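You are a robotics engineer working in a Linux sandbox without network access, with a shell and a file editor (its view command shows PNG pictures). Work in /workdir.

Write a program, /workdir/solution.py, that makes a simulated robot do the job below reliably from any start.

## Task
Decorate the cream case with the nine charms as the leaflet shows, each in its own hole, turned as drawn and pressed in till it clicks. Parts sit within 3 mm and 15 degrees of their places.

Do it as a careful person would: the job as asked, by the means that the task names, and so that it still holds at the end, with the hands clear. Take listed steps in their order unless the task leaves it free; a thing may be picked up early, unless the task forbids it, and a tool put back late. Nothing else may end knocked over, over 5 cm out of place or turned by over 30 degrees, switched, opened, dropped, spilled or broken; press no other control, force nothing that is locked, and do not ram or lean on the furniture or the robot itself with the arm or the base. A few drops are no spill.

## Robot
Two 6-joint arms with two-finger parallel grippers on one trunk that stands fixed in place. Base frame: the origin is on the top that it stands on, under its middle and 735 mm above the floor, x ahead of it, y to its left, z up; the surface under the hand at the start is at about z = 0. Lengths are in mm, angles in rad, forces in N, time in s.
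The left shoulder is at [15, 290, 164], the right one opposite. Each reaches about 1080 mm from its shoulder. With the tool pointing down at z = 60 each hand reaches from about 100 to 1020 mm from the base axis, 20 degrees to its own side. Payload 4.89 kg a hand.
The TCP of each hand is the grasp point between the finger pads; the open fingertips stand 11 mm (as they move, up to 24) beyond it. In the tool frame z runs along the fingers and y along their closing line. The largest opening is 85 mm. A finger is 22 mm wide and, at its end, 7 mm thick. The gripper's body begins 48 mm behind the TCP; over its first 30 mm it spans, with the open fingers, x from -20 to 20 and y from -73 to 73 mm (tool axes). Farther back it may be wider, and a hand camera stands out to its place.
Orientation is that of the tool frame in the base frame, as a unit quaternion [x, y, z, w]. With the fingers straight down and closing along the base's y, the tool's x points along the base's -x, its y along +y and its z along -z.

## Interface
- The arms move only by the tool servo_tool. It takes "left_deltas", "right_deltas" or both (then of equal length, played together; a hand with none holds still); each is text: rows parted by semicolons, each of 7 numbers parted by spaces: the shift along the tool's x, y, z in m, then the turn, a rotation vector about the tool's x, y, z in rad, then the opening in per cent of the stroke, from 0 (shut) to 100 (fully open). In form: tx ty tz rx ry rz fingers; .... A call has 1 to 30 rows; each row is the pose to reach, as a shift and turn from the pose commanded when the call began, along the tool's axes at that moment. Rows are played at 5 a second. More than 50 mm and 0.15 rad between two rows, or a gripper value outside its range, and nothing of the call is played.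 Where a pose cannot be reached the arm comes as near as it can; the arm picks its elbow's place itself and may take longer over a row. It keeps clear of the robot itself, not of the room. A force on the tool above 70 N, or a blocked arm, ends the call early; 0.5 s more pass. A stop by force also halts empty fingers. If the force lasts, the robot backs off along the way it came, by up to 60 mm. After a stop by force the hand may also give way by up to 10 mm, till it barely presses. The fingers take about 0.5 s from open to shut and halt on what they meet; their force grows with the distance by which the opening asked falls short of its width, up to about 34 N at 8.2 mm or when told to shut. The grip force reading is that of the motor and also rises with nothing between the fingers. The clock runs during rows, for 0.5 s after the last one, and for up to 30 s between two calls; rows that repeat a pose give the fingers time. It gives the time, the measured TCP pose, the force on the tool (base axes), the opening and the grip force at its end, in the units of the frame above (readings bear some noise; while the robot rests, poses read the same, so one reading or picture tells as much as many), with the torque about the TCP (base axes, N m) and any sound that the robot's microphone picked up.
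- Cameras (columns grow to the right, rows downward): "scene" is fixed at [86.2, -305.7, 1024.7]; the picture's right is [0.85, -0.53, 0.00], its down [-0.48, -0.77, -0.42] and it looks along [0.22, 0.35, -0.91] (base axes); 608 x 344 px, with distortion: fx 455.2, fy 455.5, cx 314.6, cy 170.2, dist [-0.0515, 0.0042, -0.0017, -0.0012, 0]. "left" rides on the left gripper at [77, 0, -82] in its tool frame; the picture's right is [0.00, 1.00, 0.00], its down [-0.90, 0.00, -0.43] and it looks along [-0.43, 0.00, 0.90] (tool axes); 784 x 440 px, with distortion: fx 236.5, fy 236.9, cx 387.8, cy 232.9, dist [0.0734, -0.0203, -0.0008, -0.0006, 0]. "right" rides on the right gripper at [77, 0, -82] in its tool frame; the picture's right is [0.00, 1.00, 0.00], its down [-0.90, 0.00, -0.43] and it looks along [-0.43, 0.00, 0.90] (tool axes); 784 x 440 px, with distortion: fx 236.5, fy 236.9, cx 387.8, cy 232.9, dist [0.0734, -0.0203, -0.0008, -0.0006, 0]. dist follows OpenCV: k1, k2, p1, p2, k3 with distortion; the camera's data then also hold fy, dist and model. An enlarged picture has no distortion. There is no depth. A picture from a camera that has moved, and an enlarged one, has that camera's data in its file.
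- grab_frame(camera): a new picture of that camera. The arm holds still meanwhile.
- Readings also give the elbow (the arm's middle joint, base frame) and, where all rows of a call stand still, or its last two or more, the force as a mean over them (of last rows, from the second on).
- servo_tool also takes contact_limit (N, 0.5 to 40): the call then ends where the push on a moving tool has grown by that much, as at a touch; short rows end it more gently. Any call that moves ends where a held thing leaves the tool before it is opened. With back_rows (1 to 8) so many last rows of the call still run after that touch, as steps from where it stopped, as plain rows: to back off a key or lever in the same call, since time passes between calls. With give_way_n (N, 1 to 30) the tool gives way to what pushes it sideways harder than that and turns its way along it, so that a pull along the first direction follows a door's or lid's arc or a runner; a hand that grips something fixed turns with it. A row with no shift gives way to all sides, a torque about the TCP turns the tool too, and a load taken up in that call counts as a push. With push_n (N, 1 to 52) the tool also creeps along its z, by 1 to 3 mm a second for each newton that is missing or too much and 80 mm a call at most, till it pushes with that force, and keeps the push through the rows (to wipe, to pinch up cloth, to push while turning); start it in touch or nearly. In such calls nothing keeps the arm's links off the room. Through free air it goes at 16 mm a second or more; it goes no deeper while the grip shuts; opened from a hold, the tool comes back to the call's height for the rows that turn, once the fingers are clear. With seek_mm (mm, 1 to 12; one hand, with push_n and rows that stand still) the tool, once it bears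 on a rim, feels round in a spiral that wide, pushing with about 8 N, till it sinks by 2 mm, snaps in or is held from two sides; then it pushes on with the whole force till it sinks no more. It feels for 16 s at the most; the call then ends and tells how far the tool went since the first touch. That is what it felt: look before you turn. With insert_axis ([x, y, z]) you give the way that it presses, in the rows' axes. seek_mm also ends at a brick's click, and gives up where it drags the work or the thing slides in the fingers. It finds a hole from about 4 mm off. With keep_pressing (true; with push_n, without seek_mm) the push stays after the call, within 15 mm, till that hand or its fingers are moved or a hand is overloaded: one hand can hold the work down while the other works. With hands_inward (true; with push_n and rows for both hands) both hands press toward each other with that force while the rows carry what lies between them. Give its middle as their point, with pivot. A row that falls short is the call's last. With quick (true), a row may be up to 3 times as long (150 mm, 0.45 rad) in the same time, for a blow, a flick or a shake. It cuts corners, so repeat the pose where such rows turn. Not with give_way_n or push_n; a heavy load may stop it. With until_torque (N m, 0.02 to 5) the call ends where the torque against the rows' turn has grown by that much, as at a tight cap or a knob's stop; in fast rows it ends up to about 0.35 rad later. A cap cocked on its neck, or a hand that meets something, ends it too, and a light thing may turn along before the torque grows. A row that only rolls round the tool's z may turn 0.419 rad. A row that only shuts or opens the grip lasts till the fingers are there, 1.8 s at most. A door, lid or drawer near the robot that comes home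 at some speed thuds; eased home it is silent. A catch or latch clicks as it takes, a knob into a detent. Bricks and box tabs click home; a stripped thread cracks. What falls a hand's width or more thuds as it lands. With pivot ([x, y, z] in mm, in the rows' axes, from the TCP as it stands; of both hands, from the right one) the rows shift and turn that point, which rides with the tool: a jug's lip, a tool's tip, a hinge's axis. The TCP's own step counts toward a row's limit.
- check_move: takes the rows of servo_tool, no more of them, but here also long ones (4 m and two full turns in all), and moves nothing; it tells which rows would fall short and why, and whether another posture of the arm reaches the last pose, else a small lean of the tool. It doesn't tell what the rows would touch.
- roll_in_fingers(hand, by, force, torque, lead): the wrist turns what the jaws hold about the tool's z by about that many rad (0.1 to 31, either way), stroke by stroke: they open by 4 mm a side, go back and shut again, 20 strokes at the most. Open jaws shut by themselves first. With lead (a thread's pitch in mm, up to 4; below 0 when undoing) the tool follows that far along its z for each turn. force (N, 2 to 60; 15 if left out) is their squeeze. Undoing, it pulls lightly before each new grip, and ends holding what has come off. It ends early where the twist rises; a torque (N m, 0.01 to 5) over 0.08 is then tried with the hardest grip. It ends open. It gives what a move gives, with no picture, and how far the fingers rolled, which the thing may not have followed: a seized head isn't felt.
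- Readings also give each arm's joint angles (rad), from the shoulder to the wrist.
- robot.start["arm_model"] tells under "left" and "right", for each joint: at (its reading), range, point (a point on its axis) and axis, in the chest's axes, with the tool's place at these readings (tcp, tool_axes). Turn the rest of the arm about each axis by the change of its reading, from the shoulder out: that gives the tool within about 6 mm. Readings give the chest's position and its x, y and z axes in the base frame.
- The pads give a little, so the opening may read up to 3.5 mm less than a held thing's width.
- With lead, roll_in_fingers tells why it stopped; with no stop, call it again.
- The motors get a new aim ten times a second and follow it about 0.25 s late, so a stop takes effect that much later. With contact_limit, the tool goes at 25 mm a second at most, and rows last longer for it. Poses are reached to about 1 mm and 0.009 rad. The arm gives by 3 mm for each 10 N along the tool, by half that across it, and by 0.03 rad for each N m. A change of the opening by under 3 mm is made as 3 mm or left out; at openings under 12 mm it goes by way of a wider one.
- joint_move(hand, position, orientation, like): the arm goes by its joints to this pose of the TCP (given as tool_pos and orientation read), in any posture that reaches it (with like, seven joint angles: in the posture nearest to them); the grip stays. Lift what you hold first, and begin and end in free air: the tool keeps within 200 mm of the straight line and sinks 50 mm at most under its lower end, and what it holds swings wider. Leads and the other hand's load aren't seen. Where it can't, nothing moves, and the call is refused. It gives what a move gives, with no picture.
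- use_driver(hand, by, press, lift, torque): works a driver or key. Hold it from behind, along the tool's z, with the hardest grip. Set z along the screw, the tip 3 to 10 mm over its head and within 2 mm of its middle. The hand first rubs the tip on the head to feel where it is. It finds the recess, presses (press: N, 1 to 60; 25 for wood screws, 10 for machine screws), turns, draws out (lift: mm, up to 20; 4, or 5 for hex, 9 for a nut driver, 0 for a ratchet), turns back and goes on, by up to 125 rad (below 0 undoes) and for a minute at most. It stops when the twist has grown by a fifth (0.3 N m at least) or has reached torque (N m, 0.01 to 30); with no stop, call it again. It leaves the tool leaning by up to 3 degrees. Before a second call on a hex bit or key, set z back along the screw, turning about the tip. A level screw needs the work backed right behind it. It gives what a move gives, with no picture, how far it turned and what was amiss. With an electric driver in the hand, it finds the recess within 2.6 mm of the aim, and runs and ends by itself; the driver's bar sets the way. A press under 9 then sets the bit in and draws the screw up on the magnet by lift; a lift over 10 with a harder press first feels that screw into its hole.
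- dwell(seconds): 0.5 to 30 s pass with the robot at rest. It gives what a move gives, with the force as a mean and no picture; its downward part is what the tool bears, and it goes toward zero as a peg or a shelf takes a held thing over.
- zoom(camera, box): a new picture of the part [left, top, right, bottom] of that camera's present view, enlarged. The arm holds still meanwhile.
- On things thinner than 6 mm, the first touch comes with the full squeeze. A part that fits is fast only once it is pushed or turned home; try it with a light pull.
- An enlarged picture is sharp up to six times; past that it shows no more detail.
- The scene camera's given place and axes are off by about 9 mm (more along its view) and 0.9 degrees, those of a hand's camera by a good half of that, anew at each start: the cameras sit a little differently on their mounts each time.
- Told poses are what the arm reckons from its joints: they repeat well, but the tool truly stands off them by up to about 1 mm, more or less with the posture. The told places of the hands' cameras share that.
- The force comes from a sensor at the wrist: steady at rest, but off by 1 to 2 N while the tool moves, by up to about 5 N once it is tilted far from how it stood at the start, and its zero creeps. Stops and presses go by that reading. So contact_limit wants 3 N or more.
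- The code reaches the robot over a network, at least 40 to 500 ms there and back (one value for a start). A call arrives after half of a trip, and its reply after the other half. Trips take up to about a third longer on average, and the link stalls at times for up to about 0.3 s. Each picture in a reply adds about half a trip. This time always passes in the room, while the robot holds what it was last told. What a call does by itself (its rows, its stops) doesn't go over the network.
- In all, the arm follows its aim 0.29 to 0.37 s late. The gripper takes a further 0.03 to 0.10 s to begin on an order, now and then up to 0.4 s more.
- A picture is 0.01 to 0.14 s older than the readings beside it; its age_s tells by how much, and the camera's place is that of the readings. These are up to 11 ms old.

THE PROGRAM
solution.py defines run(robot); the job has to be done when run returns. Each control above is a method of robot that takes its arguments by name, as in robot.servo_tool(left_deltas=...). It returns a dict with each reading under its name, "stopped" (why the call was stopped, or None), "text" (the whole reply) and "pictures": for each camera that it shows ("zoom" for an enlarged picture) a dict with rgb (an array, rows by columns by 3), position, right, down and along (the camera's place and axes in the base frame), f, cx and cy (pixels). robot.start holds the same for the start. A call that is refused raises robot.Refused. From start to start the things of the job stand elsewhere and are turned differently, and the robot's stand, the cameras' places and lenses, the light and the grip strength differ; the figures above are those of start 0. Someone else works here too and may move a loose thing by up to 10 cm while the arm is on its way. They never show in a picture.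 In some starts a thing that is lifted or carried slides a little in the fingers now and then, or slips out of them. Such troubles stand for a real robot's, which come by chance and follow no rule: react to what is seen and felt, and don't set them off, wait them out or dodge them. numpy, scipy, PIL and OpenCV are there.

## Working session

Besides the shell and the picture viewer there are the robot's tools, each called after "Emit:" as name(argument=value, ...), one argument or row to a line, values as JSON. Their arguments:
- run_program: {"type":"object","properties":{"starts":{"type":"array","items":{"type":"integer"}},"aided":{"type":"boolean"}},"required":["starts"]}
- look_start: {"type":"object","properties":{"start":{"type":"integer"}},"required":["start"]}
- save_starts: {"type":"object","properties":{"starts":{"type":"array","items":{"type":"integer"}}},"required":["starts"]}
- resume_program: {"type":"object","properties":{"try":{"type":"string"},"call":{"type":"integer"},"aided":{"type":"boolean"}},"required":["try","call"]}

Start 0 reads:
time_s: 0.0
left_tool_pos: [550.4, 109.4, 323.5]
left_orientation: [-0.001, 1.0, 0.0, 0.0]
left_wrist_force: [0.0, 0.0, 0.0]
left_ft_torque: [0.0, 0.0, 0.0]
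left_opening: 85.3
left_grip_force: 0.1
left_joint angles: [0.332, 0.173, 0.0, 1.442, 1.614, 1.571, 0.333]
left_elbow: [127.1, 390.0, 583.1]
right_tool_pos: [491.3, -416.4, 339.1]
right_orientation: [0.0, 1.0, 0.0, 0.0]
right_wrist_force: [0.0, 0.0, 0.0]
right_ft_torque: [0.0, 0.0, 0.0]
right_opening: 85.3
right_grip_force: 0.1
right_joint angles: [-0.309, -0.194, 0.0, 1.765, 1.569, 1.571, -0.309]
right_elbow: [-16.0, -387.9, 581.1]
chest position: [0.2, -0.0, 164.1]
chest axes: [[1.0, 0.0004, 0.0], [-0.0004, 1.0, 0.0], [0.0, 0.0, 1.0]]
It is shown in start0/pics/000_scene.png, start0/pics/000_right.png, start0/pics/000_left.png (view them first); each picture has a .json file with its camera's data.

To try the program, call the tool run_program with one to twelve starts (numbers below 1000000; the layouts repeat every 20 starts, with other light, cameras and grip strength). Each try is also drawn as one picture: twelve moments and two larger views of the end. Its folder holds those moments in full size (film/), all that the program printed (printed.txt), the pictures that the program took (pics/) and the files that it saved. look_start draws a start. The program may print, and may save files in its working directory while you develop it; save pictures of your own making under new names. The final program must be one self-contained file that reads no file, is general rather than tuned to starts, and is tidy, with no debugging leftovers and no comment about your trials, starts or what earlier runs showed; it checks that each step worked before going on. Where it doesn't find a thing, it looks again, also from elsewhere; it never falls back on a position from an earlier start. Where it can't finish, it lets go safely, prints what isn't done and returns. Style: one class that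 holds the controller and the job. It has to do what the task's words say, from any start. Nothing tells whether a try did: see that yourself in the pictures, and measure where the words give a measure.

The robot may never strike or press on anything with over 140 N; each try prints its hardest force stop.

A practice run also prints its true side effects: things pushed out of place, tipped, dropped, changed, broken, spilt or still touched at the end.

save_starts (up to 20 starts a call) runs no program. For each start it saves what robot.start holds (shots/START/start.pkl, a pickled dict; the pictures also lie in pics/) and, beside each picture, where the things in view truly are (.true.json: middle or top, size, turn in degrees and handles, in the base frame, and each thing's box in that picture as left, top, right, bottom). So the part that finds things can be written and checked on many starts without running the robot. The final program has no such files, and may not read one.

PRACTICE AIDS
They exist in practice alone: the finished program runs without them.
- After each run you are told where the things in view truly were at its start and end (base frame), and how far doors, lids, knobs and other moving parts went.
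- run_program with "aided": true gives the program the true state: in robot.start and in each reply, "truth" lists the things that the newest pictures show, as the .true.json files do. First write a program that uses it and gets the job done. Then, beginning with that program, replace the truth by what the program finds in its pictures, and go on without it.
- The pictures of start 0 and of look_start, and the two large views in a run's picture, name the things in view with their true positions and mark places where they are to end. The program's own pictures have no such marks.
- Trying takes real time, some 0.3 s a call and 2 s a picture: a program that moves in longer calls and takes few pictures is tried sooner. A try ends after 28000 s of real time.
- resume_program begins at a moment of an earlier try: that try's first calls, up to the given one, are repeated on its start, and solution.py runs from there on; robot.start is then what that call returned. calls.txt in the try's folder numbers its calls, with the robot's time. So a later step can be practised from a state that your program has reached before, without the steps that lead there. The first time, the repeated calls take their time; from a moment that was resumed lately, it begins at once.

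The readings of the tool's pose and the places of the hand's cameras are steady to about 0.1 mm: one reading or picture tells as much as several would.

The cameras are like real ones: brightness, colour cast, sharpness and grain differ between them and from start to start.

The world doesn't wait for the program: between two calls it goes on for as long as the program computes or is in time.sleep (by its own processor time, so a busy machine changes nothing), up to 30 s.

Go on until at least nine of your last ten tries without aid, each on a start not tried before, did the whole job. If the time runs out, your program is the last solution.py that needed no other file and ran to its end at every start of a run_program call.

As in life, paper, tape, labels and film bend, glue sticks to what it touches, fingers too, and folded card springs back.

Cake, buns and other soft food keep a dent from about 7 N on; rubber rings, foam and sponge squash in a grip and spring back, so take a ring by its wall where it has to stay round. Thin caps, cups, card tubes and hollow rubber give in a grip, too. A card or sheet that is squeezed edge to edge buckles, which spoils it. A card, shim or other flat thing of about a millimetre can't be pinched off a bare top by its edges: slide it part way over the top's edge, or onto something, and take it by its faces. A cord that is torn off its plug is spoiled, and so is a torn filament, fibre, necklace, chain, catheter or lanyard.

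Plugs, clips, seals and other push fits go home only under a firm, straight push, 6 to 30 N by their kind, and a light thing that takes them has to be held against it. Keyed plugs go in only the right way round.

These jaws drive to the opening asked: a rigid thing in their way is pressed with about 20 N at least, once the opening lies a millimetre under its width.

```bash
cd /workdir; ls -laR . | head -50; nproc; free -g; python3 -V; python3 -c "import cv2, numpy, scipy; print(cv2.__version__, numpy.__version__, scipy.__version__)"; for f in start0/pics/*.json; do echo $f; cat $f; echo; done
```

```text
.:
total 16
drwxr-xr-x  4 agent agent 4096 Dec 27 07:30 .
drwxr-xr-x 22 root  root  4096 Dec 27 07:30 ..
drwxr-xr-x  2 agent agent 4096 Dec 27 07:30 pics
drwxr-xr-x  3 agent agent 4096 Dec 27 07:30 start0

./pics:
total 8
drwxr-xr-x 2 agent agent 4096 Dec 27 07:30 .
drwxr-xr-x 4 agent agent 4096 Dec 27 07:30 ..

./start0:
total 12
drwxr-xr-x 3 agent agent 4096 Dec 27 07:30 .
drwxr-xr-x 4 agent agent 4096 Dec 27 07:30 ..
drwxr-xr-x 2 agent agent 4096 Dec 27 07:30 pics

./start0/pics:
total 1256
drwxr-xr-x 2 agent agent   4096 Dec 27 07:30 .
drwxr-xr-x 3 agent agent   4096 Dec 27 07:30 ..
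-rw-r--r-- 1 agent agent    273 Jan  1  1970 000_left.json
-rw-r--r-- 1 agent agent 489070 Jan  1  1970 000_left.png
-rw-r--r-- 1 agent agent    272 Jan  1  1970 000_right.json
-rw-r--r-- 1 agent agent 441096 Jan  1  1970 000_right.png
-rw-r--r-- 1 agent agent    273 Jan  1  1970 000_scene.json
-rw-r--r-- 1 agent agent 328741 Jan  1  1970 000_scene.png
2
               total        used        free      shared  buff/cache   available
Mem:               3           0           3           0           0           3
Swap:              0           0           0
Python 3.13.15
4.12.0 2.3.5 1.16.1
start0/pics/000_left.json
{"position": [472.9, 110.0, 405.9], "right": [-0.0022, 1.0, -0.0008], "down": [0.9028, 0.0023, 0.4301], "along": [0.4301, 0.0002, -0.9028], "f": 236.5, "cx": 387.8, "cy": 232.9, "fy": 236.9, "dist": [0.0734, -0.0203, -0.0008, -0.0006, 0], "model": "radial", "age_s": 0.089}
start0/pics/000_right.json
{"position": [415.4, -416.0, 421.9], "right": [-0.0012, 1.0, 0.0003], "down": [0.9031, 0.001, 0.4294], "along": [0.4294, 0.0008, -0.9031], "f": 236.5, "cx": 387.8, "cy": 232.9, "fy": 236.9, "dist": [0.0734, -0.0203, -0.0008, -0.0006, 0], "model": "radial", "age_s": 0.083}
start0/pics/000_scene.json
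{"position": [86.2, -305.7, 1024.7], "right": [0.851, -0.5252, 0.0], "down": [-0.4776, -0.7738, -0.416], "along": [0.2185, 0.354, -0.9094], "f": 455.2, "cx": 314.6, "cy": 170.2, "fy": 455.5, "dist": [-0.0515, 0.0042, -0.0017, -0.0012, 0], "model": "radial", "age_s": 0.086}
```

View /workdir/start0/pics/000_scene.png

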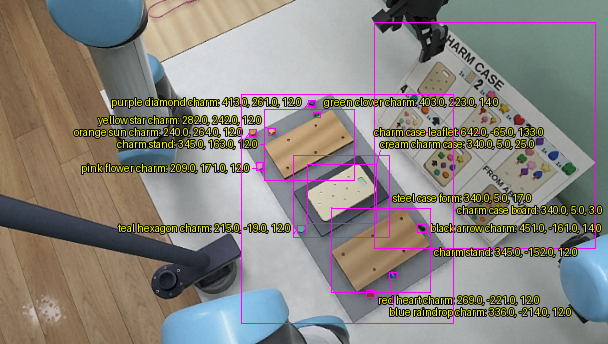

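View /workdir/start0/pics/000_right.png

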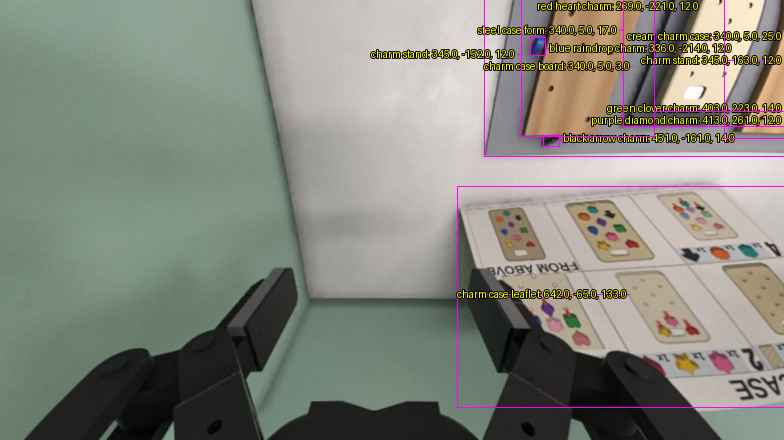

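View /workdir/start0/pics/000_left.png

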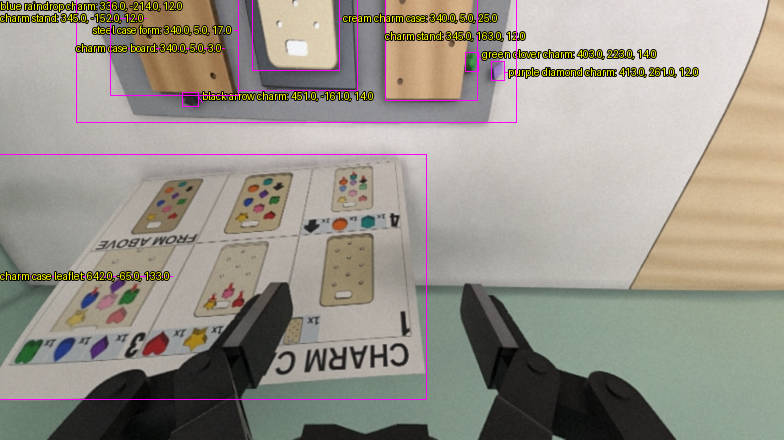

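Emit:
save_starts(
  starts=[0,1,2,3,4,5,6,7,8,9,10,11,12,13,14,15,16,17,18,19],
)

```text
shots/0: start.pkl, pics/000_scene.true.json, pics/000_right.true.json, pics/000_left.true.json
shots/1: start.pkl, pics/000_scene.true.json, pics/000_right.true.json, pics/000_left.true.json
shots/2: start.pkl, pics/000_scene.true.json, pics/000_right.true.json, pics/000_left.true.json
shots/3: start.pkl, pics/000_scene.true.json, pics/000_right.true.json, pics/000_left.true.json
shots/4: start.pkl, pics/000_scene.true.json, pics/000_right.true.json, pics/000_left.true.json
shots/5: start.pkl, pics/000_scene.true.json, pics/000_right.true.json, pics/000_left.true.json
shots/6: start.pkl, pics/000_scene.true.json, pics/000_right.true.json, pics/000_left.true.json
shots/7: start.pkl, pics/000_scene.true.json, pics/000_right.true.json, pics/000_left.true.json
shots/8: start.pkl, pics/000_scene.true.json, pics/000_right.true.json, pics/000_left.true.json
shots/9: start.pkl, pics/000_scene.true.json, pics/000_right.true.json, pics/000_left.true.json
shots/10: start.pkl, pics/000_scene.true.json, pics/000_right.true.json, pics/000_left.true.json
shots/11: start.pkl, pics/000_scene.true.json, pics/000_right.true.json, pics/000_left.true.json
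shots/12: start.pkl, pics/000_scene.true.json, pics/000_right.true.json, pics/000_left.true.json
shots/13: start.pkl, pics/000_scene.true.json, pics/000_right.true.json, pics/000_left.true.json
shots/14: start.pkl, pics/000_scene.true.json, pics/000_right.true.json, pics/000_left.true.json
shots/15: start.pkl, pics/000_scene.true.json, pics/000_right.true.json, pics/000_left.true.json
shots/16: start.pkl, pics/000_scene.true.json, pics/000_right.true.json, pics/000_left.true.json
shots/17: start.pkl, pics/000_scene.true.json, pics/000_right.true.json, pics/000_left.true.json
shots/18: start.pkl, pics/000_scene.true.json, pics/000_right.true.json, pics/000_left.true.json
shots/19: start.pkl, pics/000_scene.true.json, pics/000_right.true.json, pics/000_left.true.json
```

```bash
cd /workdir; ls -R shots/0; cat shots/0/pics/000_scene.true.json; python3 -c "
import pickle
d=pickle.load(open('shots/0/start.pkl','rb'))
for k,v in d.items():
    if k=='pictures':
        for c,p in v.items(): print(c,{a:(b.shape if hasattr(b,'shape') and a=='rgb' else b) for a,b in p.items()})
    else: print(k,':',v)
"
```

```text
shots/0:
pics
start.pkl

shots/0/pics:
000_left.json
000_left.png
000_left.true.json
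000_right.json
000_right.png
000_right.true.json
000_scene.json
000_scene.png
000_scene.true.json
{"time_s": 0.0, "things": [{"name": "red heart charm", "centre": [269.0, -221.0, 12.0], "size": [18.0, 16.0, 12.0], "yaw": 148.0, "tilt": 30, "foot_top_z": [3.0, 21.0], "box": [366, 290, 374, 297]}, {"name": "yellow star charm", "centre": [282.0, 242.0, 12.0], "size": [19.0, 18.0, 12.0], "yaw": 9.0, "tilt": 0, "foot_top_z": [6.0, 18.0], "box": [268, 128, 275, 135]}, {"name": "pink flower charm", "centre": [209.0, 171.0, 12.0], "size": [17.0, 18.0, 12.0], "yaw": -147.0, "tilt": 0, "foot_top_z": [6.0, 18.0], "box": [256, 162, 263, 170]}, {"name": "green clover charm", "centre": [403.0, 223.0, 14.0], "size": [16.0, 16.0, 12.0], "yaw": 154.0, "tilt": 43, "foot_top_z": [2.0, 25.0], "box": [313, 112, 320, 117]}, {"name": "blue raindrop charm", "centre": [336.0, -214.0, 12.0], "size": [15.0, 19.0, 12.0], "yaw": 176.0, "tilt": 90, "foot_top_z": [1.0, 23.0], "box": [389, 272, 397, 279]}, {"name": "purple diamond charm", "centre": [413.0, 261.0, 12.0], "size": [15.0, 21.0, 12.0], "yaw": -107.0, "tilt": 0, "foot_top_z": [6.0, 18.0], "box": [308, 100, 315, 106]}, {"name": "black arrow charm", "centre": [451.0, -161.0, 14.0], "size": [18.0, 18.0, 12.0], "yaw": 54.0, "tilt": 52, "foot_top_z": [1.0, 27.0], "box": [417, 224, 426, 232]}, {"name": "orange sun charm", "centre": [240.0, 264.0, 12.0], "size": [19.0, 19.0, 12.0], "yaw": 103.0, "tilt": 0, "foot_top_z": [6.0, 18.0], "box": [249, 129, 256, 136]}, {"name": "teal hexagon charm", "centre": [215.0, -19.0, 12.0], "size": [16.0, 18.0, 12.0], "yaw": 46.0, "tilt": 0, "foot_top_z": [6.0, 18.0], "box": [297, 225, 305, 233]}, {"name": "charm case leaflet", "centre": [642.0, -65.0, 133.0], "size": [420.0, 193.0, 265.0], "yaw": -84.0, "tilt": 0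, "foot_top_z": [0.0, 265.0], "box": [374, 22, 595, 248]}, {"name": "cream charm case", "centre": [340.0, 5.0, 25.0], "size": [86.0, 149.0, 14.0], "yaw": -90.0, "tilt": 0, "foot_top_z": [18.0, 32.0], "box": [307, 164, 376, 223]}, {"name": "charm stand", "centre": [345.0, 163.0, 12.0], "size": [105.0, 200.0, 12.0], "yaw": -90.0, "tilt": 0, "foot_top_z": [6.0, 18.0], "box": [264, 109, 354, 180]}, {"name": "steel case form", "centre": [340.0, 5.0, 17.0], "size": [130.0, 190.0, 22.0], "yaw": -90.0, "tilt": 0, "foot_top_z": [6.0, 28.0], "box": [293, 155, 389, 237]}, {"name": "charm case board", "centre": [340.0, 5.0, 3.0], "size": [520.0, 270.0, 6.0], "yaw": -90.0, "tilt": 0, "foot_top_z": [0.0, 6.0], "box": [241, 94, 453, 323]}, {"name": "charm stand", "centre": [345.0, -152.0, 12.0], "size": [105.0, 200.0, 12.0], "yaw": -90.0, "tilt": 0, "foot_top_z": [6.0, 18.0], "box": [331, 208, 430, 292]}]}stopped : None
text : time_s: 0.0
left_tool_pos: [550.4, 109.4, 323.5]
left_orientation: [-0.001, 1.0, 0.0, 0.0]
left_wrist_force: [0.0, 0.0, 0.0]
left_ft_torque: [0.0, 0.0, 0.0]
left_opening: 85.3
left_grip_force: 0.1
left_joint angles: [0.332, 0.173, 0.0, 1.442, 1.614, 1.571, 0.333]
left_elbow: [127.1, 390.0, 583.1]
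right_tool_pos: [491.3, -416.4, 339.1]
right_orientation: [0.0, 1.0, 0.0, 0.0]
right_wrist_force: [0.0, 0.0, 0.0]
right_ft_torque: [0.0, 0.0, 0.0]
right_opening: 85.3
right_grip_force: 0.1
right_joint angles: [-0.309, -0.194, 0.0, 1.765, 1.569, 1.571, -0.309]
right_elbow: [-16.0, -387.9, 581.1]
chest position: [0.2, -0.0, 164.1]
chest axes: [[1.0, 0.0004, 0.0], [-0.0004, 1.0, 0.0], [0.0, 0.0, 1.0]]
time_s : 0.0
left_tool_pos : [550.4, 109.4, 323.5]
left_orientation : [-0.001, 1.0, 0.0, 0.0]
left_wrist_force : [0.0, 0.0, 0.0]
left_ft_torque : [0.0, 0.0, 0.0]
left_opening : 85.3
left_grip_force : 0.1
left_joint angles : [0.332, 0.173, 0.0, 1.442, 1.614, 1.571, 0.333]
left_elbow : [127.1, 390.0, 583.1]
right_tool_pos : [491.3, -416.4, 339.1]
right_orientation : [0.0, 1.0, 0.0, 0.0]
right_wrist_force : [0.0, 0.0, 0.0]
right_ft_torque : [0.0, 0.0, 0.0]
right_opening : 85.3
right_grip_force : 0.1
right_joint angles : [-0.309, -0.194, 0.0, 1.765, 1.569, 1.571, -0.309]
right_elbow : [-16.0, -387.9, 581.1]
chest position : [0.2, -0.0, 164.1]
chest axes : [[1.0, 0.0004, 0.0], [-0.0004, 1.0, 0.0], [0.0, 0.0, 1.0]]
scene {'position': array([  86.2, -305.7, 1024.7]), 'right': array([ 0.851 , -0.5252,  0.    ]), 'down': array([-0.4776, -0.7738, -0.416 ]), 'along': array([ 0.2185,  0.354 , -0.9094]), 'f': 455.2, 'cx': 314.6, 'cy': 170.2, 'fy': 455.5, 'dist': array([-0.0515,  0.0042, -0.0017, -0.0012,  0.    ]), 'model': 'radial', 'age_s': 0.086, 'rgb': (344, 608, 3)}
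right {'position': array([ 415.4, -416. ,  421.9]), 'right': array([-1.2e-03,  1.0e+00,  3.0e-04]), 'down': array([0.9031, 0.001 , 0.4294]), 'along': array([ 4.294e-01,  8.000e-04, -9.031e-01]), 'f': 236.5, 'cx': 387.8, 'cy': 232.9, 'fy': 236.9, 'dist': array([ 0.0734, -0.0203, -0.0008, -0.0006,  0.    ]), 'model': 'radial', 'age_s': 0.083, 'rgb': (440, 784, 3)}
left {'position': array([472.9, 110. , 405.9]), 'right': array([-2.2e-03,  1.0e+00, -8.0e-04]), 'down': array([0.9028, 0.0023, 0.4301]), 'along': array([ 4.301e-01,  2.000e-04, -9.028e-01]), 'f': 236.5, 'cx': 387.8, 'cy': 232.9, 'fy': 236.9, 'dist': array([ 0.0734, -0.0203, -0.0008, -0.0006,  0.    ]), 'model': 'radial', 'age_s': 0.089, 'rgb': (440, 784, 3)}
arm_model : {'left': {'at': [0.33196, 0.17279, 0.0, 1.44182, 1.6153, 1.5701, 0.33318], 'range': [[-2.96706, 2.96706], [-1.65806, 1.95477], [0.0, 0.0], [0.03491, 2.86234], [-1.15192, 4.76475], [-2.96706, 2.96706], [-3.05433, 3.05433]], 'point': [[60.0, 420.0, 0.0], [15.0, 289.5, 0.0], [15.0, 289.5, 0.0], [126.8, 389.6, 418.7], [497.0, 262.0, 401.6], [455.6, 141.9, 401.6], [550.2, 109.2, 301.6]], 'axis': [[0.0, 0.0, -1.0], [0.3258, 0.9454, 0.0], [0.0, 0.0, 0.0], [0.3258, 0.9454, 0.0], [-0.3258, -0.9454, 0.0], [0.9454, -0.3258, 0.0007], [-0.0004, 0.0008, 1.0]], 'slides': [False, False, False, False, False, False, False], 'tcp': [550.3, 109.1, 159.6], 'tool_axes': [[-1.0, -0.0014, -0.0004], [-0.0014, 1.0, -0.0008], [0.0004, -0.0008, -1.0]]}, 'right': {'at': [-0.30823, -0.19391, 0.0, 1.76383, 1.56975, 1.57062, -0.3084], 'range': [[-2.96706, 2.96706], [-1.65806, 1.95477], [0.0, 0.0], [0.03491, 2.86234], [-1.15192, 4.76475], [-2.96706, 2.96706], [-3.05433, 3.05433]], 'point': [[60.0, -420.0, 0.0], [101.9, -288.5, 0.0], [101.9, -288.5, 0.0], [-15.9, -388.5, 417.1], [357.6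, -507.4, 417.4], [396.1, -386.4, 417.4], [491.4, -416.7, 317.4]], 'axis': [[0.0, 0.0, 1.0], [0.3033, 0.9529, 0.0], [0.0, 0.0, 0.0], [0.3033, 0.9529, 0.0], [-0.3033, -0.9529, 0.0], [-0.9529, 0.3033, 0.0003], [-0.0002, 0.0003, -1.0]], 'slides': [False, False, False, False, False, False, False], 'tcp': [491.4, -416.6, 175.3], 'tool_axes': [[-1.0, -0.0003, 0.0002], [-0.0003, 1.0, 0.0003], [-0.0002, 0.0003, -1.0]]}}
```

```bash
cd /workdir; mkdir -p v; python3 -c "
import cv2,numpy as np
ims=[cv2.imread(f'shots/{i}/pics/000_scene.png') for i in range(20)]
for k in range(0,20,9):
    s=ims[k:k+9]
    while len(s)<9: s.append(np.zeros_like(ims[0]))
    cv2.imwrite(f'v/sc{k}.png',np.vstack([np.hstack(s[r*3:r*3+3]) for r in range(3)]))
"
```

```text
(no output)
```

View /workdir/v/sc0.png

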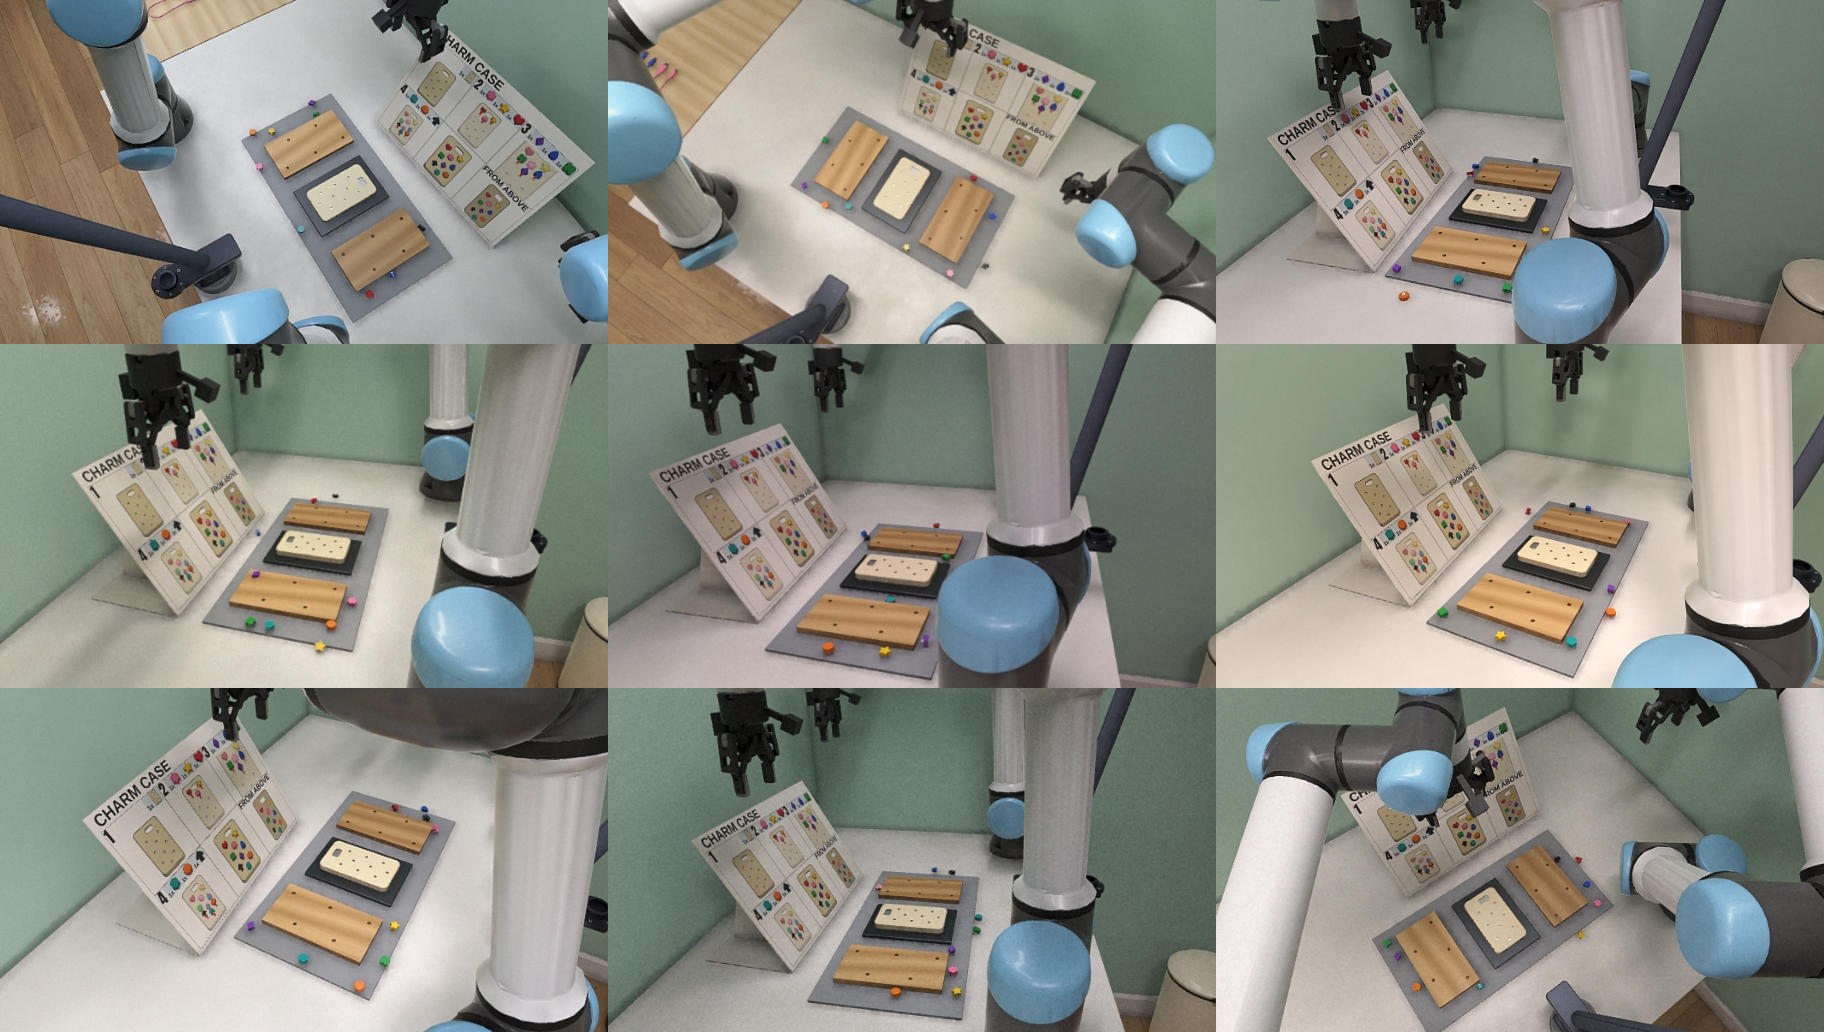

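View /workdir/v/sc9.png

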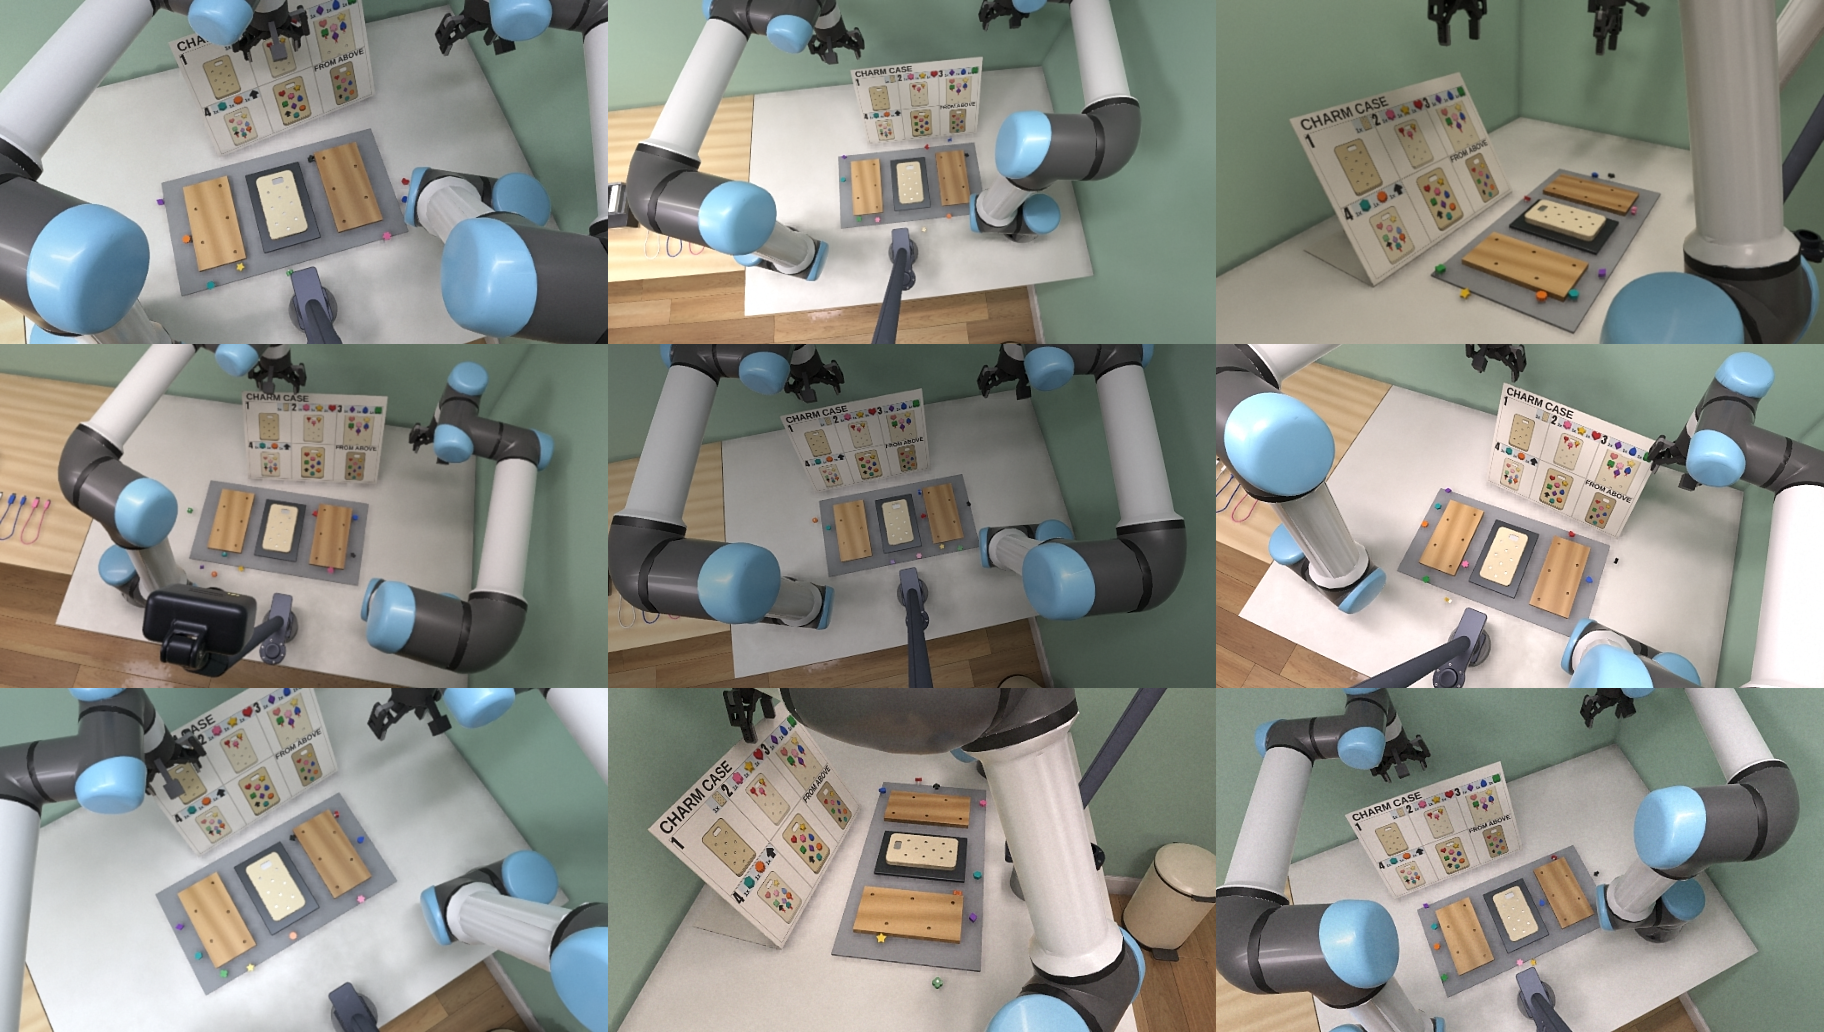

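```bash
cd /workdir; python3 -c "
import json,pickle
for i in range(20):
    t=json.load(open(f'shots/{i}/pics/000_scene.true.json'))['things']
    d=pickle.load(open(f'shots/{i}/start.pkl','rb'))
    print(i, d['left_tool_pos'], d['right_tool_pos'], d['chest position'])
    print('   ', ' | '.join(f\"{x['name'].replace('charm','').replace('case','').strip()[:8]} {x['centre'][0]:.0f},{x['centre'][1]:.0f},{x['centre'][2]:.0f} y{x['yaw']:.0f}\" for x in t if not x['name'].endswith('charm')))
    print('   ', ' | '.join(f\"{x['name'][:3]} {x['centre'][0]:.0f},{x['centre'][1]:.0f},{x['centre'][2]:.0f} t{x['tilt']}\" for x in t if x['name'].endswith('charm')))
"
```

```text
0 [550.4, 109.4, 323.5] [491.3, -416.4, 339.1] [0.2, -0.0, 164.1]
    leaflet 642,-65,133 y-84 | cream 340,5,25 y-90 | stand 345,163,12 y-90 | steel  f 340,5,17 y-90 | board 340,5,3 y-90 | stand 345,-152,12 y-90
    red 269,-221,12 t30 | yel 282,242,12 t0 | pin 209,171,12 t0 | gre 403,223,14 t43 | blu 336,-214,12 t90 | pur 413,261,12 t0 | bla 451,-161,14 t52 | ora 240,264,12 t0 | tea 215,-19,12 t0
1 [558.0, 56.5, 326.6] [419.4, -372.0, 270.5] [-0.1, -0.0, 164.0]
    leaflet 637,-70,133 y-89 | stand 345,-153,12 y-90 | cream 340,5,25 y-90 | steel  f 340,5,17 y-90 | board 340,5,3 y-90 | stand 345,163,12 y-90
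    red 458,-139,12 t30 | yel 219,-81,12 t0 | pin 218,-202,12 t0 | gre 355,255,12 t0 | blu 394,-229,12 t0 | pur 222,228,12 t0 | bla 276,-269,6 t0 | ora 206,151,12 t0 | tea 233,99,12 t0
2 [553.5, 93.0, 281.5] [639.1, -422.1, 288.4] [0.0, -0.1, 163.9]
    leaflet 558,59,133 y-86 | cream 290,5,25 y-90 | stand 295,163,12 y-90 | steel  f 290,5,17 y-90 | board 290,5,3 y-90 | stand 295,-152,12 y-90
    red 418,-133,12 t30 | yel 170,59,12 t0 | gre 192,243,12 t0 | blu 419,-174,12 t0 | pur 406,250,12 t0 | bla 276,-249,12 t0 | ora 362,303,6 t180 | tea 283,247,12 t0
3 [520.1, 210.4, 296.5] [608.9, -340.2, 284.4] [0.0, 0.1, 164.0]
    leaflet 615,52,133 y-91 | stand 345,163,12 y-90 | cream 340,5,25 y-90 | steel  f 340,5,17 y-90 | board 340,5,3 y-90 | stand 345,-152,12 y-90
    red 404,-238,12 t30 | yel 257,270,6 t30 | pin 227,155,12 t0 | gre 387,252,12 t0 | blu 491,-49,6 t90 | pur 425,130,20 t0 | bla 360,-297,6 t180 | ora 250,225,12 t0 | tea 352,252,12 t0
4 [541.2, 148.1, 325.1] [592.7, -343.5, 280.0] [0.0, -0.0, 163.9]
    leaflet 581,47,133 y-88 | cream 290,55,25 y-90 | stand 295,212,12 y-90 | steel  f 290,55,17 y-90 | board 290,55,3 y-90
    red 273,-217,6 t30 | yel 235,286,12 t0 | gre 211,-40,12 t0 | blu 433,-128,5 t37 | pur 183,245,12 t90 | bla 414,-95,12 t0 | ora 322,297,12 t0 | tea 272,149,12 t0
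5 [558.0, 56.5, 293.8] [456.2, -326.0, 278.2] [-0.0, -0.1, 163.9]
    leaflet 642,45,133 y-84 | stand 345,-152,12 y-90 | cream 340,5,25 y-90 | steel  f 340,5,17 y-90 | board 340,5,3 y-90 | stand 345,163,12 y-90
    red 493,-177,5 t90 | yel 338,245,12 t0 | pin 249,-211,14 t53 | gre 457,240,12 t0 | blu 360,-245,12 t0 | pur 212,51,12 t0 | bla 401,-245,12 t0 | ora 195,108,6 t0 | tea 230,209,12 t0
6 [559.8, 38.9, 303.1] [444.5, -342.9, 261.3] [-0.2, -0.2, 163.8]
    leaflet 617,127,133 y-85 | stand 345,-153,12 y-90 | cream 340,5,25 y-90 | steel  f 340,5,17 y-90 | board 340,5,3 y-90 | stand 345,163,12 y-90
    red 351,-229,12 t30 | yel 223,112,12 t0 | pin 239,-193,15 t52 | gre 209,190,12 t0 | blu 284,-263,6 t0 | pur 456,235,12 t0 | bla 271,-225,12 t0 | ora 228,255,12 t0 | tea 336,251,12 t0
7 [533.8, 172.3, 349.8] [599.4, -355.7, 352.8] [0.2, 0.1, 164.2]
    leaflet 573,33,133 y-92 | stand 295,213,12 y-90 | cream 290,55,25 y-90 | steel  f 290,55,17 y-90 | board 290,55,3 y-90
    red 407,-98,12 t30 | yel 170,263,12 t0 | pin 182,207,12 t0 | gre 147,55,6 t30 | blu 280,-230,6 t0 | pur 191,143,12 t0 | bla 231,-219,6 t0 | ora 274,280,12 t0 | tea 145,4,6 t0
8 [388.8, -3.6, 366.3] [328.1, -455.2, 340.3] [-0.0, -0.0, 164.1]
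    leaflet 571,-61,133 y-88 | cream 290,5,25 y-90 | steel  f 290,5,17 y-90 | board 290,5,3 y-90 | stand 295,-152,12 y-90 | stand 295,163,12 y-90
    red 303,-266,6 t30 | yel 146,-141,6 t30 | pin 181,-222,12 t0 | gre 392,239,12 t0 | blu 237,-233,12 t0 | pur 350,235,12 t0 | bla 335,-215,12 t0 | ora 264,233,12 t0 | tea 184,118,14 t90
9 [471.9, -52.5, 269.6] [373.2, -418.2, 283.4] [0.0, -0.0, 164.0]
    leaflet 526,-74,133 y-82 | cream 240,5,25 y-90 | steel  f 240,5,17 y-90 | stand 245,-152,12 y-90 | board 240,5,3 y-90 | stand 245,163,12 y-90
    red 217,-286,6 t30 | yel 130,126,12 t0 | pin 107,-202,12 t0 | gre 91,27,8 t90 | blu 177,-273,6 t0 | pur 327,273,6 t0 | bla 333,-91,12 t37 | ora 223,229,12 t0 | tea 109,197,12 t0
10 [550.6, 108.1, 346.7] [627.1, -373.8, 325.8] [0.0, -0.1, 164.1]
    leaflet 507,-109,133 y-90
    red 373,-119,12 t30 | blu 391,-213,9 t90 | pur 367,190,12 t0 | bla 324,-266,12 t0
11 [559.3, 43.2, 369.4] [417.0, -375.5, 307.0] [0.1, 0.1, 164.1]
    leaflet 620,123,133 y-93 | stand 345,-153,12 y-90 | cream 340,5,25 y-90 | steel  f 340,5,17 y-90 | board 340,5,3 y-90 | stand 345,162,12 y-90
    red 462,-51,12 t30 | yel 391,277,6 t30 | pin 234,-121,14 t90 | gre 462,253,12 t0 | blu 372,-250,12 t0 | pur 216,120,12 t0 | bla 339,-282,6 t0 | ora 279,227,12 t0 | tea 236,197,12 t0
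12 [554.0, 89.4, 362.3] [450.7, -333.8, 330.8] [0.0, 0.0, 164.2]
    leaflet 569,-2,133 y-83 | stand 295,-102,12 y-90 | cream 290,55,25 y-90 | steel  f 290,55,17 y-90 | board 290,55,3 y-90
    red 359,-40,12 t9 | pin 188,-117,14 t49 | gre 309,353,6 t180 | blu 367,-167,12 t0 | bla 244,-176,12 t0 | ora 120,227,6 t180
13 [543.8, 136.9, 351.9] [451.6, -332.8, 364.6] [-0.2, 0.0, 164.0]
    leaflet 507,67,133 y-89 | stand 245,-153,12 y-90
    red 250,-85,12 t30 | blu 335,-91,12 t90 | bla 257,-250,12 t0 | ora 307,287,6 t180 | tea 269,242,12 t0
14 [607.3, 156.3, 276.9] [462.0, -318.0, 288.6] [-0.2, 0.0, 164.1]
    leaflet 516,-70,133 y-96 | stand 245,-152,12 y-90 | stand 245,163,12 y-90
    red 364,-143,12 t30 | yel 84,98,8 t90 | pin 185,96,12 t0 | gre 111,176,12 t0 | blu 259,-228,12 t0 | pur 371,236,12 t0 | bla 338,-279,6 t90 | ora 251,251,12 t0 | tea 314,241,12 t0
15 [556.1, 72.8, 287.1] [437.5, -351.0, 286.1] [-0.0, -0.0, 164.1]
    leaflet 612,-71,133 y-87 | cream 340,5,25 y-90 | stand 345,-153,12 y-90 | steel  f 340,5,17 y-90 | stand 345,163,12 y-90 | board 340,5,3 y-90
    red 424,-214,11 t90 | yel 208,147,12 t0 | pin 212,-153,12 t0 | gre 226,205,12 t0 | blu 337,-233,12 t0 | pur 372,245,12 t0 | bla 426,-91,14 t40 | ora 220,27,12 t0 | tea 291,237,12 t0
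16 [554.0, -89.3, 278.3] [318.0, -462.4, 332.1] [-0.2, -0.0, 164.0]
    leaflet 533,-4,133 y-98 | cream 240,-45,25 y-90 | steel  f 240,-45,17 y-90 | stand 245,-202,12 y-90 | board 240,-45,3 y-90
    red 284,-322,6 t30 | yel 289,173,13 t40 | pin 113,-239,12 t0 | gre 178,247,6 t180 | blu 369,-257,12 t0 | pur 124,108,12 t0 | bla 234,-293,12 t0 | ora 157,53,14 t48 | tea 119,-1,12 t0
17 [623.6, 84.7, 293.7] [562.7, -458.1, 307.7] [0.1, -0.1, 163.9]
    leaflet 526,56,133 y-91
    red 356,-227,14 t90 | yel 94,-38,6 t30 | pin 109,-1,12 t0 | gre 157,203,12 t0 | blu 241,-130,12 t0 | ora 245,194,12 t0 | tea 303,182,12 t0
18 [385.4, -50.7, 303.1] [398.1, -395.4, 301.7] [0.1, -0.1, 164.0]
    leaflet 529,48,133 y-87 | cream 240,-45,25 y-90 | steel  f 240,-45,17 y-90 | board 240,-45,3 y-90 | stand 245,-202,12 y-90 | stand 245,113,12 y-90
    red 303,-290,12 t30 | yel 110,-4,12 t0 | pin 122,-178,12 t0 | gre 106,-91,12 t0 | blu 307,-135,12 t0 | pur 325,80,20 t0 | bla 241,-295,12 t0 | ora 350,213,12 t0 | tea 252,212,12 t0
19 [558.7, 42.8, 277.0] [417.6, -374.2, 335.7] [0.0, 0.0, 164.0]
    leaflet 613,-82,133 y-87 | cream 340,5,25 y-90 | steel  f 340,5,17 y-90 | board 340,5,3 y-90 | stand 345,163,12 y-90 | stand 345,-152,12 y-90
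    red 352,-278,6 t30 | yel 218,3,12 t0 | pin 234,-149,14 t90 | gre 238,161,14 t55 | blu 345,-236,12 t0 | pur 300,239,12 t0 | bla 302,-230,12 t0 | ora 218,218,12 t0 | tea 371,230,12 t0
```

```bash
cd /workdir; cat > lib_head.py <<'EOF'
import numpy as np, cv2, pickle, json, time
from scipy.spatial.transform import Rotation as Rot

def down(yaw=0.0, pitch=0.0, roll=0.0):
    """tool frame, fingers down; yaw about base z; pitch about tool y"""
    R0 = np.diag([-1.0, 1.0, -1.0])
    return Rot.from_euler('z', yaw).as_matrix() @ R0 @ Rot.from_euler('y', pitch).as_matrix() @ Rot.from_euler('x', roll).as_matrix()

class Arm:
    def __init__(s, robot, side):
        s.robot, s.side = robot, side
        s.read(robot.start); s.p, s.R = s.mp.copy(), s.mR.copy(); s.g = min(100, s.opening/0.85)
    def read(s, r):
        s.mp = np.array(r[s.side+'_tool_pos'], float); s.mR = Rot.from_quat(r[s.side+'_orientation']).as_matrix()
        s.opening = r[s.side+'_opening']; s.last = r
    def rows(s, poses, step=45, turn=0.13):
        out = []; p0, R0 = s.p, s.R
        for p, R, g in poses:
            rv = Rot.from_matrix(R0.T @ R).as_rotvec()
            n = int(max(1, np.ceil(np.linalg.norm(p-p0)/step), np.ceil(np.linalg.norm(rv)/turn)))
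            for k in range(1, n+1):
                out.append((p0+(p-p0)*k/n, R0 @ Rot.from_rotvec(rv*k/n).as_matrix(), g))
            p0, R0 = p, R
        return out
    def play(s, rows, **kw):
        r = None
        for i in range(0, len(rows), 30):
            part = rows[i:i+30]
            txt = '; '.join(' '.join('%.5f' % v for v in [*(s.R.T @ (p-s.p)/1000), *Rot.from_matrix(s.R.T @ R).as_rotvec(), g]) for p, R, g in part)
            r = s.robot.servo_tool(**{s.side+'_deltas': txt}, **kw)
            s.read(r); s.p, s.R, s.g = part[-1][0].copy(), part[-1][1].copy(), part[-1][2]
            if r['stopped']:
                print('STOP', r['stopped']); s.p, s.R = s.mp.copy(), s.mR.copy(); break
        return r
    def go(s, p=None, R=None, g=None, step=45, turn=0.13, **kw):
        p = s.p if p is None else np.array(p, float); R = s.R if R is None else R; g = s.g if g is None else g
        return s.play(s.rows([(p, R, g)], step, turn), **kw)

def project(pic, P):
    d = np.atleast_2d(P) - pic['position']
    x = d @ pic['right']/(d @ pic['along']); y = d @ pic['down']/(d @ pic['along'])
    if 'dist' in pic and pic['dist'] is not None:
        k1, k2, p1, p2, k3 = pic['dist']; r2 = x*x+y*y; f = 1+k1*r2+k2*r2**2+k3*r2**3
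        x, y = x*f+2*p1*x*y+p2*(r2+2*x*x), y*f+p1*(r2+2*y*y)+2*p2*x*y
    return np.stack([pic['f']*x+pic['cx'], pic.get('fy', pic['f'])*y+pic['cy']], -1)
EOF
cat lib_head.py > solution.py; cat >> solution.py <<'EOF'

def run(robot):
    L = Arm(robot, 'left'); Rr = Arm(robot, 'right')
    T = {t['name']: t for t in robot.start['truth']} if isinstance(robot.start['truth'], list) else robot.start['truth']
    print(robot.start['truth'])
    lf = np.array(T['charm case leaflet']['centre'])
    r = L.go([lf[0]-150, lf[1]+0, 300], down(0, -0.35))
    print(r['text']); print(r.keys(), r['pictures'].keys())
    r = robot.grab_frame(camera='left'); print(r['text'])
    pic = r['pictures']['left']
    c = project(pic, lf)[0]; print(c)
    r = robot.zoom(camera='left', box=[int(c[0]-220), int(c[1]-124), int(c[0]+220), int(c[1]+124)]); print(r['text']); print({k: (v.shape if k=='rgb' else v) for k, v in r['pictures']['zoom'].items()})
    for name, t in T.items():
        if not name.endswith(' charm') and 'cream' not in name: continue
        P = np.array(t['centre'])
        A = L if P[1] > -50 else Rr
        O = Rr if A is L else L
        if O is L and O.p[1] < 300: O.go([O.p[0], O.p[1], 250], down()); O.go([350, 400, 250])
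        if O is Rr and O.p[1] > -300: O.go([O.p[0], O.p[1], 250], down()); O.go([350, -400, 250])
        A.go([A.p[0], A.p[1], 200], down())
        A.go([P[0], P[1], 200], down())
        r = A.go([P[0], P[1], 80 if 'cream' in name else 65])
        pic = robot.grab_frame(camera=A.side)['pictures'][A.side]
        c = project(pic, P)[0]
        w = 180 if 'cream' in name else 60
        r = robot.zoom(camera=A.side, box=[int(c[0]-w), int(c[1]-w*0.7), int(c[0]+w), int(c[1]+w*0.7)])
        print(name, c, r['pictures']['zoom']['rgb'].shape, r['pictures']['zoom']['f'])
EOF
```

```text
(no output)
```

Emit:
run_program(
  starts=[0],
  aided=true,
)

```text
start 0: the program ran to its end; ended at 73 s after 65 calls; force stops 0; side effects: none; picture: runs/002_start0/film.png
truly, at the start (base frame, mm): red heart charm middle [269.0, -221.0, 12.0], turned 148.0 degrees; yellow star charm middle [282.0, 242.0, 12.0], turned 9.0 degrees; pink flower charm middle [209.0, 171.0, 12.0], turned -147.0 degrees; green clover charm middle [403.0, 223.0, 14.0], turned 154.0 degrees; blue raindrop charm middle [336.0, -214.0, 12.0], turned 176.0 degrees; purple diamond charm middle [413.0, 261.0, 12.0], turned -107.0 degrees; black arrow charm middle [451.0, -161.0, 14.0], turned 54.0 degrees; orange sun charm middle [240.0, 264.0, 12.0], turned 103.0 degrees; teal hexagon charm middle [215.0, -19.0, 12.0], turned 46.0 degrees; charm case leaflet middle [642.0, -65.0, 133.0], turned -84.0 degrees; cream charm case middle [340.0, 5.0, 25.0], turned -90.0 degrees; charm stand middle [345.0, 163.0, 12.0], turned -90.0 degrees; steel case form middle [340.0, 5.0, 17.0], turned -90.0 degrees; charm case board middle [340.0, 5.0, 3.0], turned -90.0 degrees; charm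 stand middle [345.0, -152.0, 12.0], turned -90.0 degrees
truly, at the end (base frame, mm): red heart charm middle [269.0, -221.0, 12.0], turned 148.0 degrees; yellow star charm middle [282.0, 242.0, 12.0], turned 9.0 degrees; pink flower charm middle [209.0, 171.0, 12.0], turned -147.0 degrees; green clover charm middle [403.0, 223.0, 14.0], turned 154.0 degrees; blue raindrop charm middle [336.0, -214.0, 12.0], turned 176.0 degrees; purple diamond charm middle [413.0, 261.0, 12.0], turned -107.0 degrees; black arrow charm middle [451.0, -161.0, 14.0], turned 54.0 degrees; orange sun charm middle [240.0, 264.0, 12.0], turned 103.0 degrees; teal hexagon charm middle [215.0, -19.0, 12.0], turned 46.0 degrees; cream charm case middle [340.0, 5.0, 25.0], turned -90.0 degrees; steel case form middle [340.0, 5.0, 17.0], turned -90.0 degrees; charm case board middle [340.0, 5.0, 3.0], turned -90.0 degrees; charm stand middle [345.0, 163.0, 12.0], turned -90.0 degrees; charm stand middle [345.0, -152.0, 12.0], turned -90.0 degrees; charm case leaflet middle [642.0, -65.0, 133.0], turned -84.0 degrees
m case board', 'centre': [340.0, 5.0, 3.0], 'size': [520.0, 270.0, 6.0], 'yaw': -90.0, 'tilt': 0, 'foot_top_z': [0.0, 6.0]}, {'name': 'charm stand', 'centre': [345.0, -152.0, 12.0], 'size': [105.0, 200.0, 12.0], 'yaw': -90.0, 'tilt': 0, 'foot_top_z': [6.0, 18.0]}]
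time_s: 1.7
left_tool_pos: [490.9, -65.7, 300.2]
left_orientation: [-0.002, 0.985, 0.002, 0.173]
left_wrist_force: [-0.3, 1.6, -0.2]
left_ft_torque: [-0.22, 0.0, -0.08]
left_opening: 85.3
left_grip_force: 0.1
left_joint angles: [0.724, 0.243, 0.0, 1.52, 2.025, 1.801, 0.698]
left_elbow: [131.9, 346.9, 577.0]
right_tool_pos: [491.3, -416.4, 339.0]
right_orientation: [0.0, 1.0, 0.0, 0.0]
right_wrist_force: [0.0, -0.1, -0.1]
right_ft_torque: [0.02, -0.01, 0.01]
right_opening: 85.3
right_grip_force: 0.1
right_joint angles: [-0.307, -0.194, 0.0, 1.763, 1.569, 1.571, -0.307]
right_elbow: [-15.9, -389.0, 581.0]
left joints allow a turn about the tool's z of: [3.665, -2.269]
chest position: [0.2, -0.0, 164.1]
chest axes: [[1.0, 0.0, 0.0], [0.0, 1.0, 0.0], [0.0, 0.0, 1.0]]
dict_keys(['stopped', 'text', 'time_s', 'left_tool_pos', 'left_orientation', 'left_wrist_force', 'left_ft_torque', 'left_opening', 'left_grip_force', 'left_joint angles', 'left_elbow', 'right_tool_pos', 'right_orientation', 'right_wrist_force', 'right_ft_torque', 'right_opening', 'right_grip_force', 'right_joint angles', 'right_elbow', "left joints allow a turn about the tool's z of", 'chest position', 'chest axes', 'truth', 'pictures']) dict_keys([])
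taken
[387.0909345  247.81334128]
1.82 times; it has an f, cx and cy of its own
{'position': array([390.8, -65.1, 351.9]), 'right': array([-3.7e-03,  1.0e+00,  3.0e-04]), 'down': array([0.7032, 0.0024, 0.711 ]), 'along': array([ 0.711 ,  0.0029, -0.7032]), 'f': 431.3, 'cx': 392.6, 'cy': 196.9, 'age_s': 0.096, 'rgb': (443, 784, 3)}
red heart charm [387.17049711 249.0511418 ] (443, 784, 3) 1253.5
yellow star charm [387.29908654 251.13655116] (443, 784, 3) 1253.5
pink flower charm [386.82249337 251.04087881] (443, 784, 3) 1253.5
green clover charm [387.46340886 252.32505436] (443, 784, 3) 1254.8
blue raindrop charm [386.31501227 249.29946119] (443, 784, 3) 1253.5
purple diamond charm [387.13677963 249.60932423] (443, 784, 3) 1253.5
black arrow charm [387.39442429 251.53349225] (443, 784, 3) 1253.5
orange sun charm [387.89342119 250.72808531] (443, 784, 3) 1253.5
teal hexagon charm [386.37450591 250.59748495] (443, 784, 3) 1253.5
cream charm case [386.434186   248.82875153] (443, 784, 3) 424.7
```

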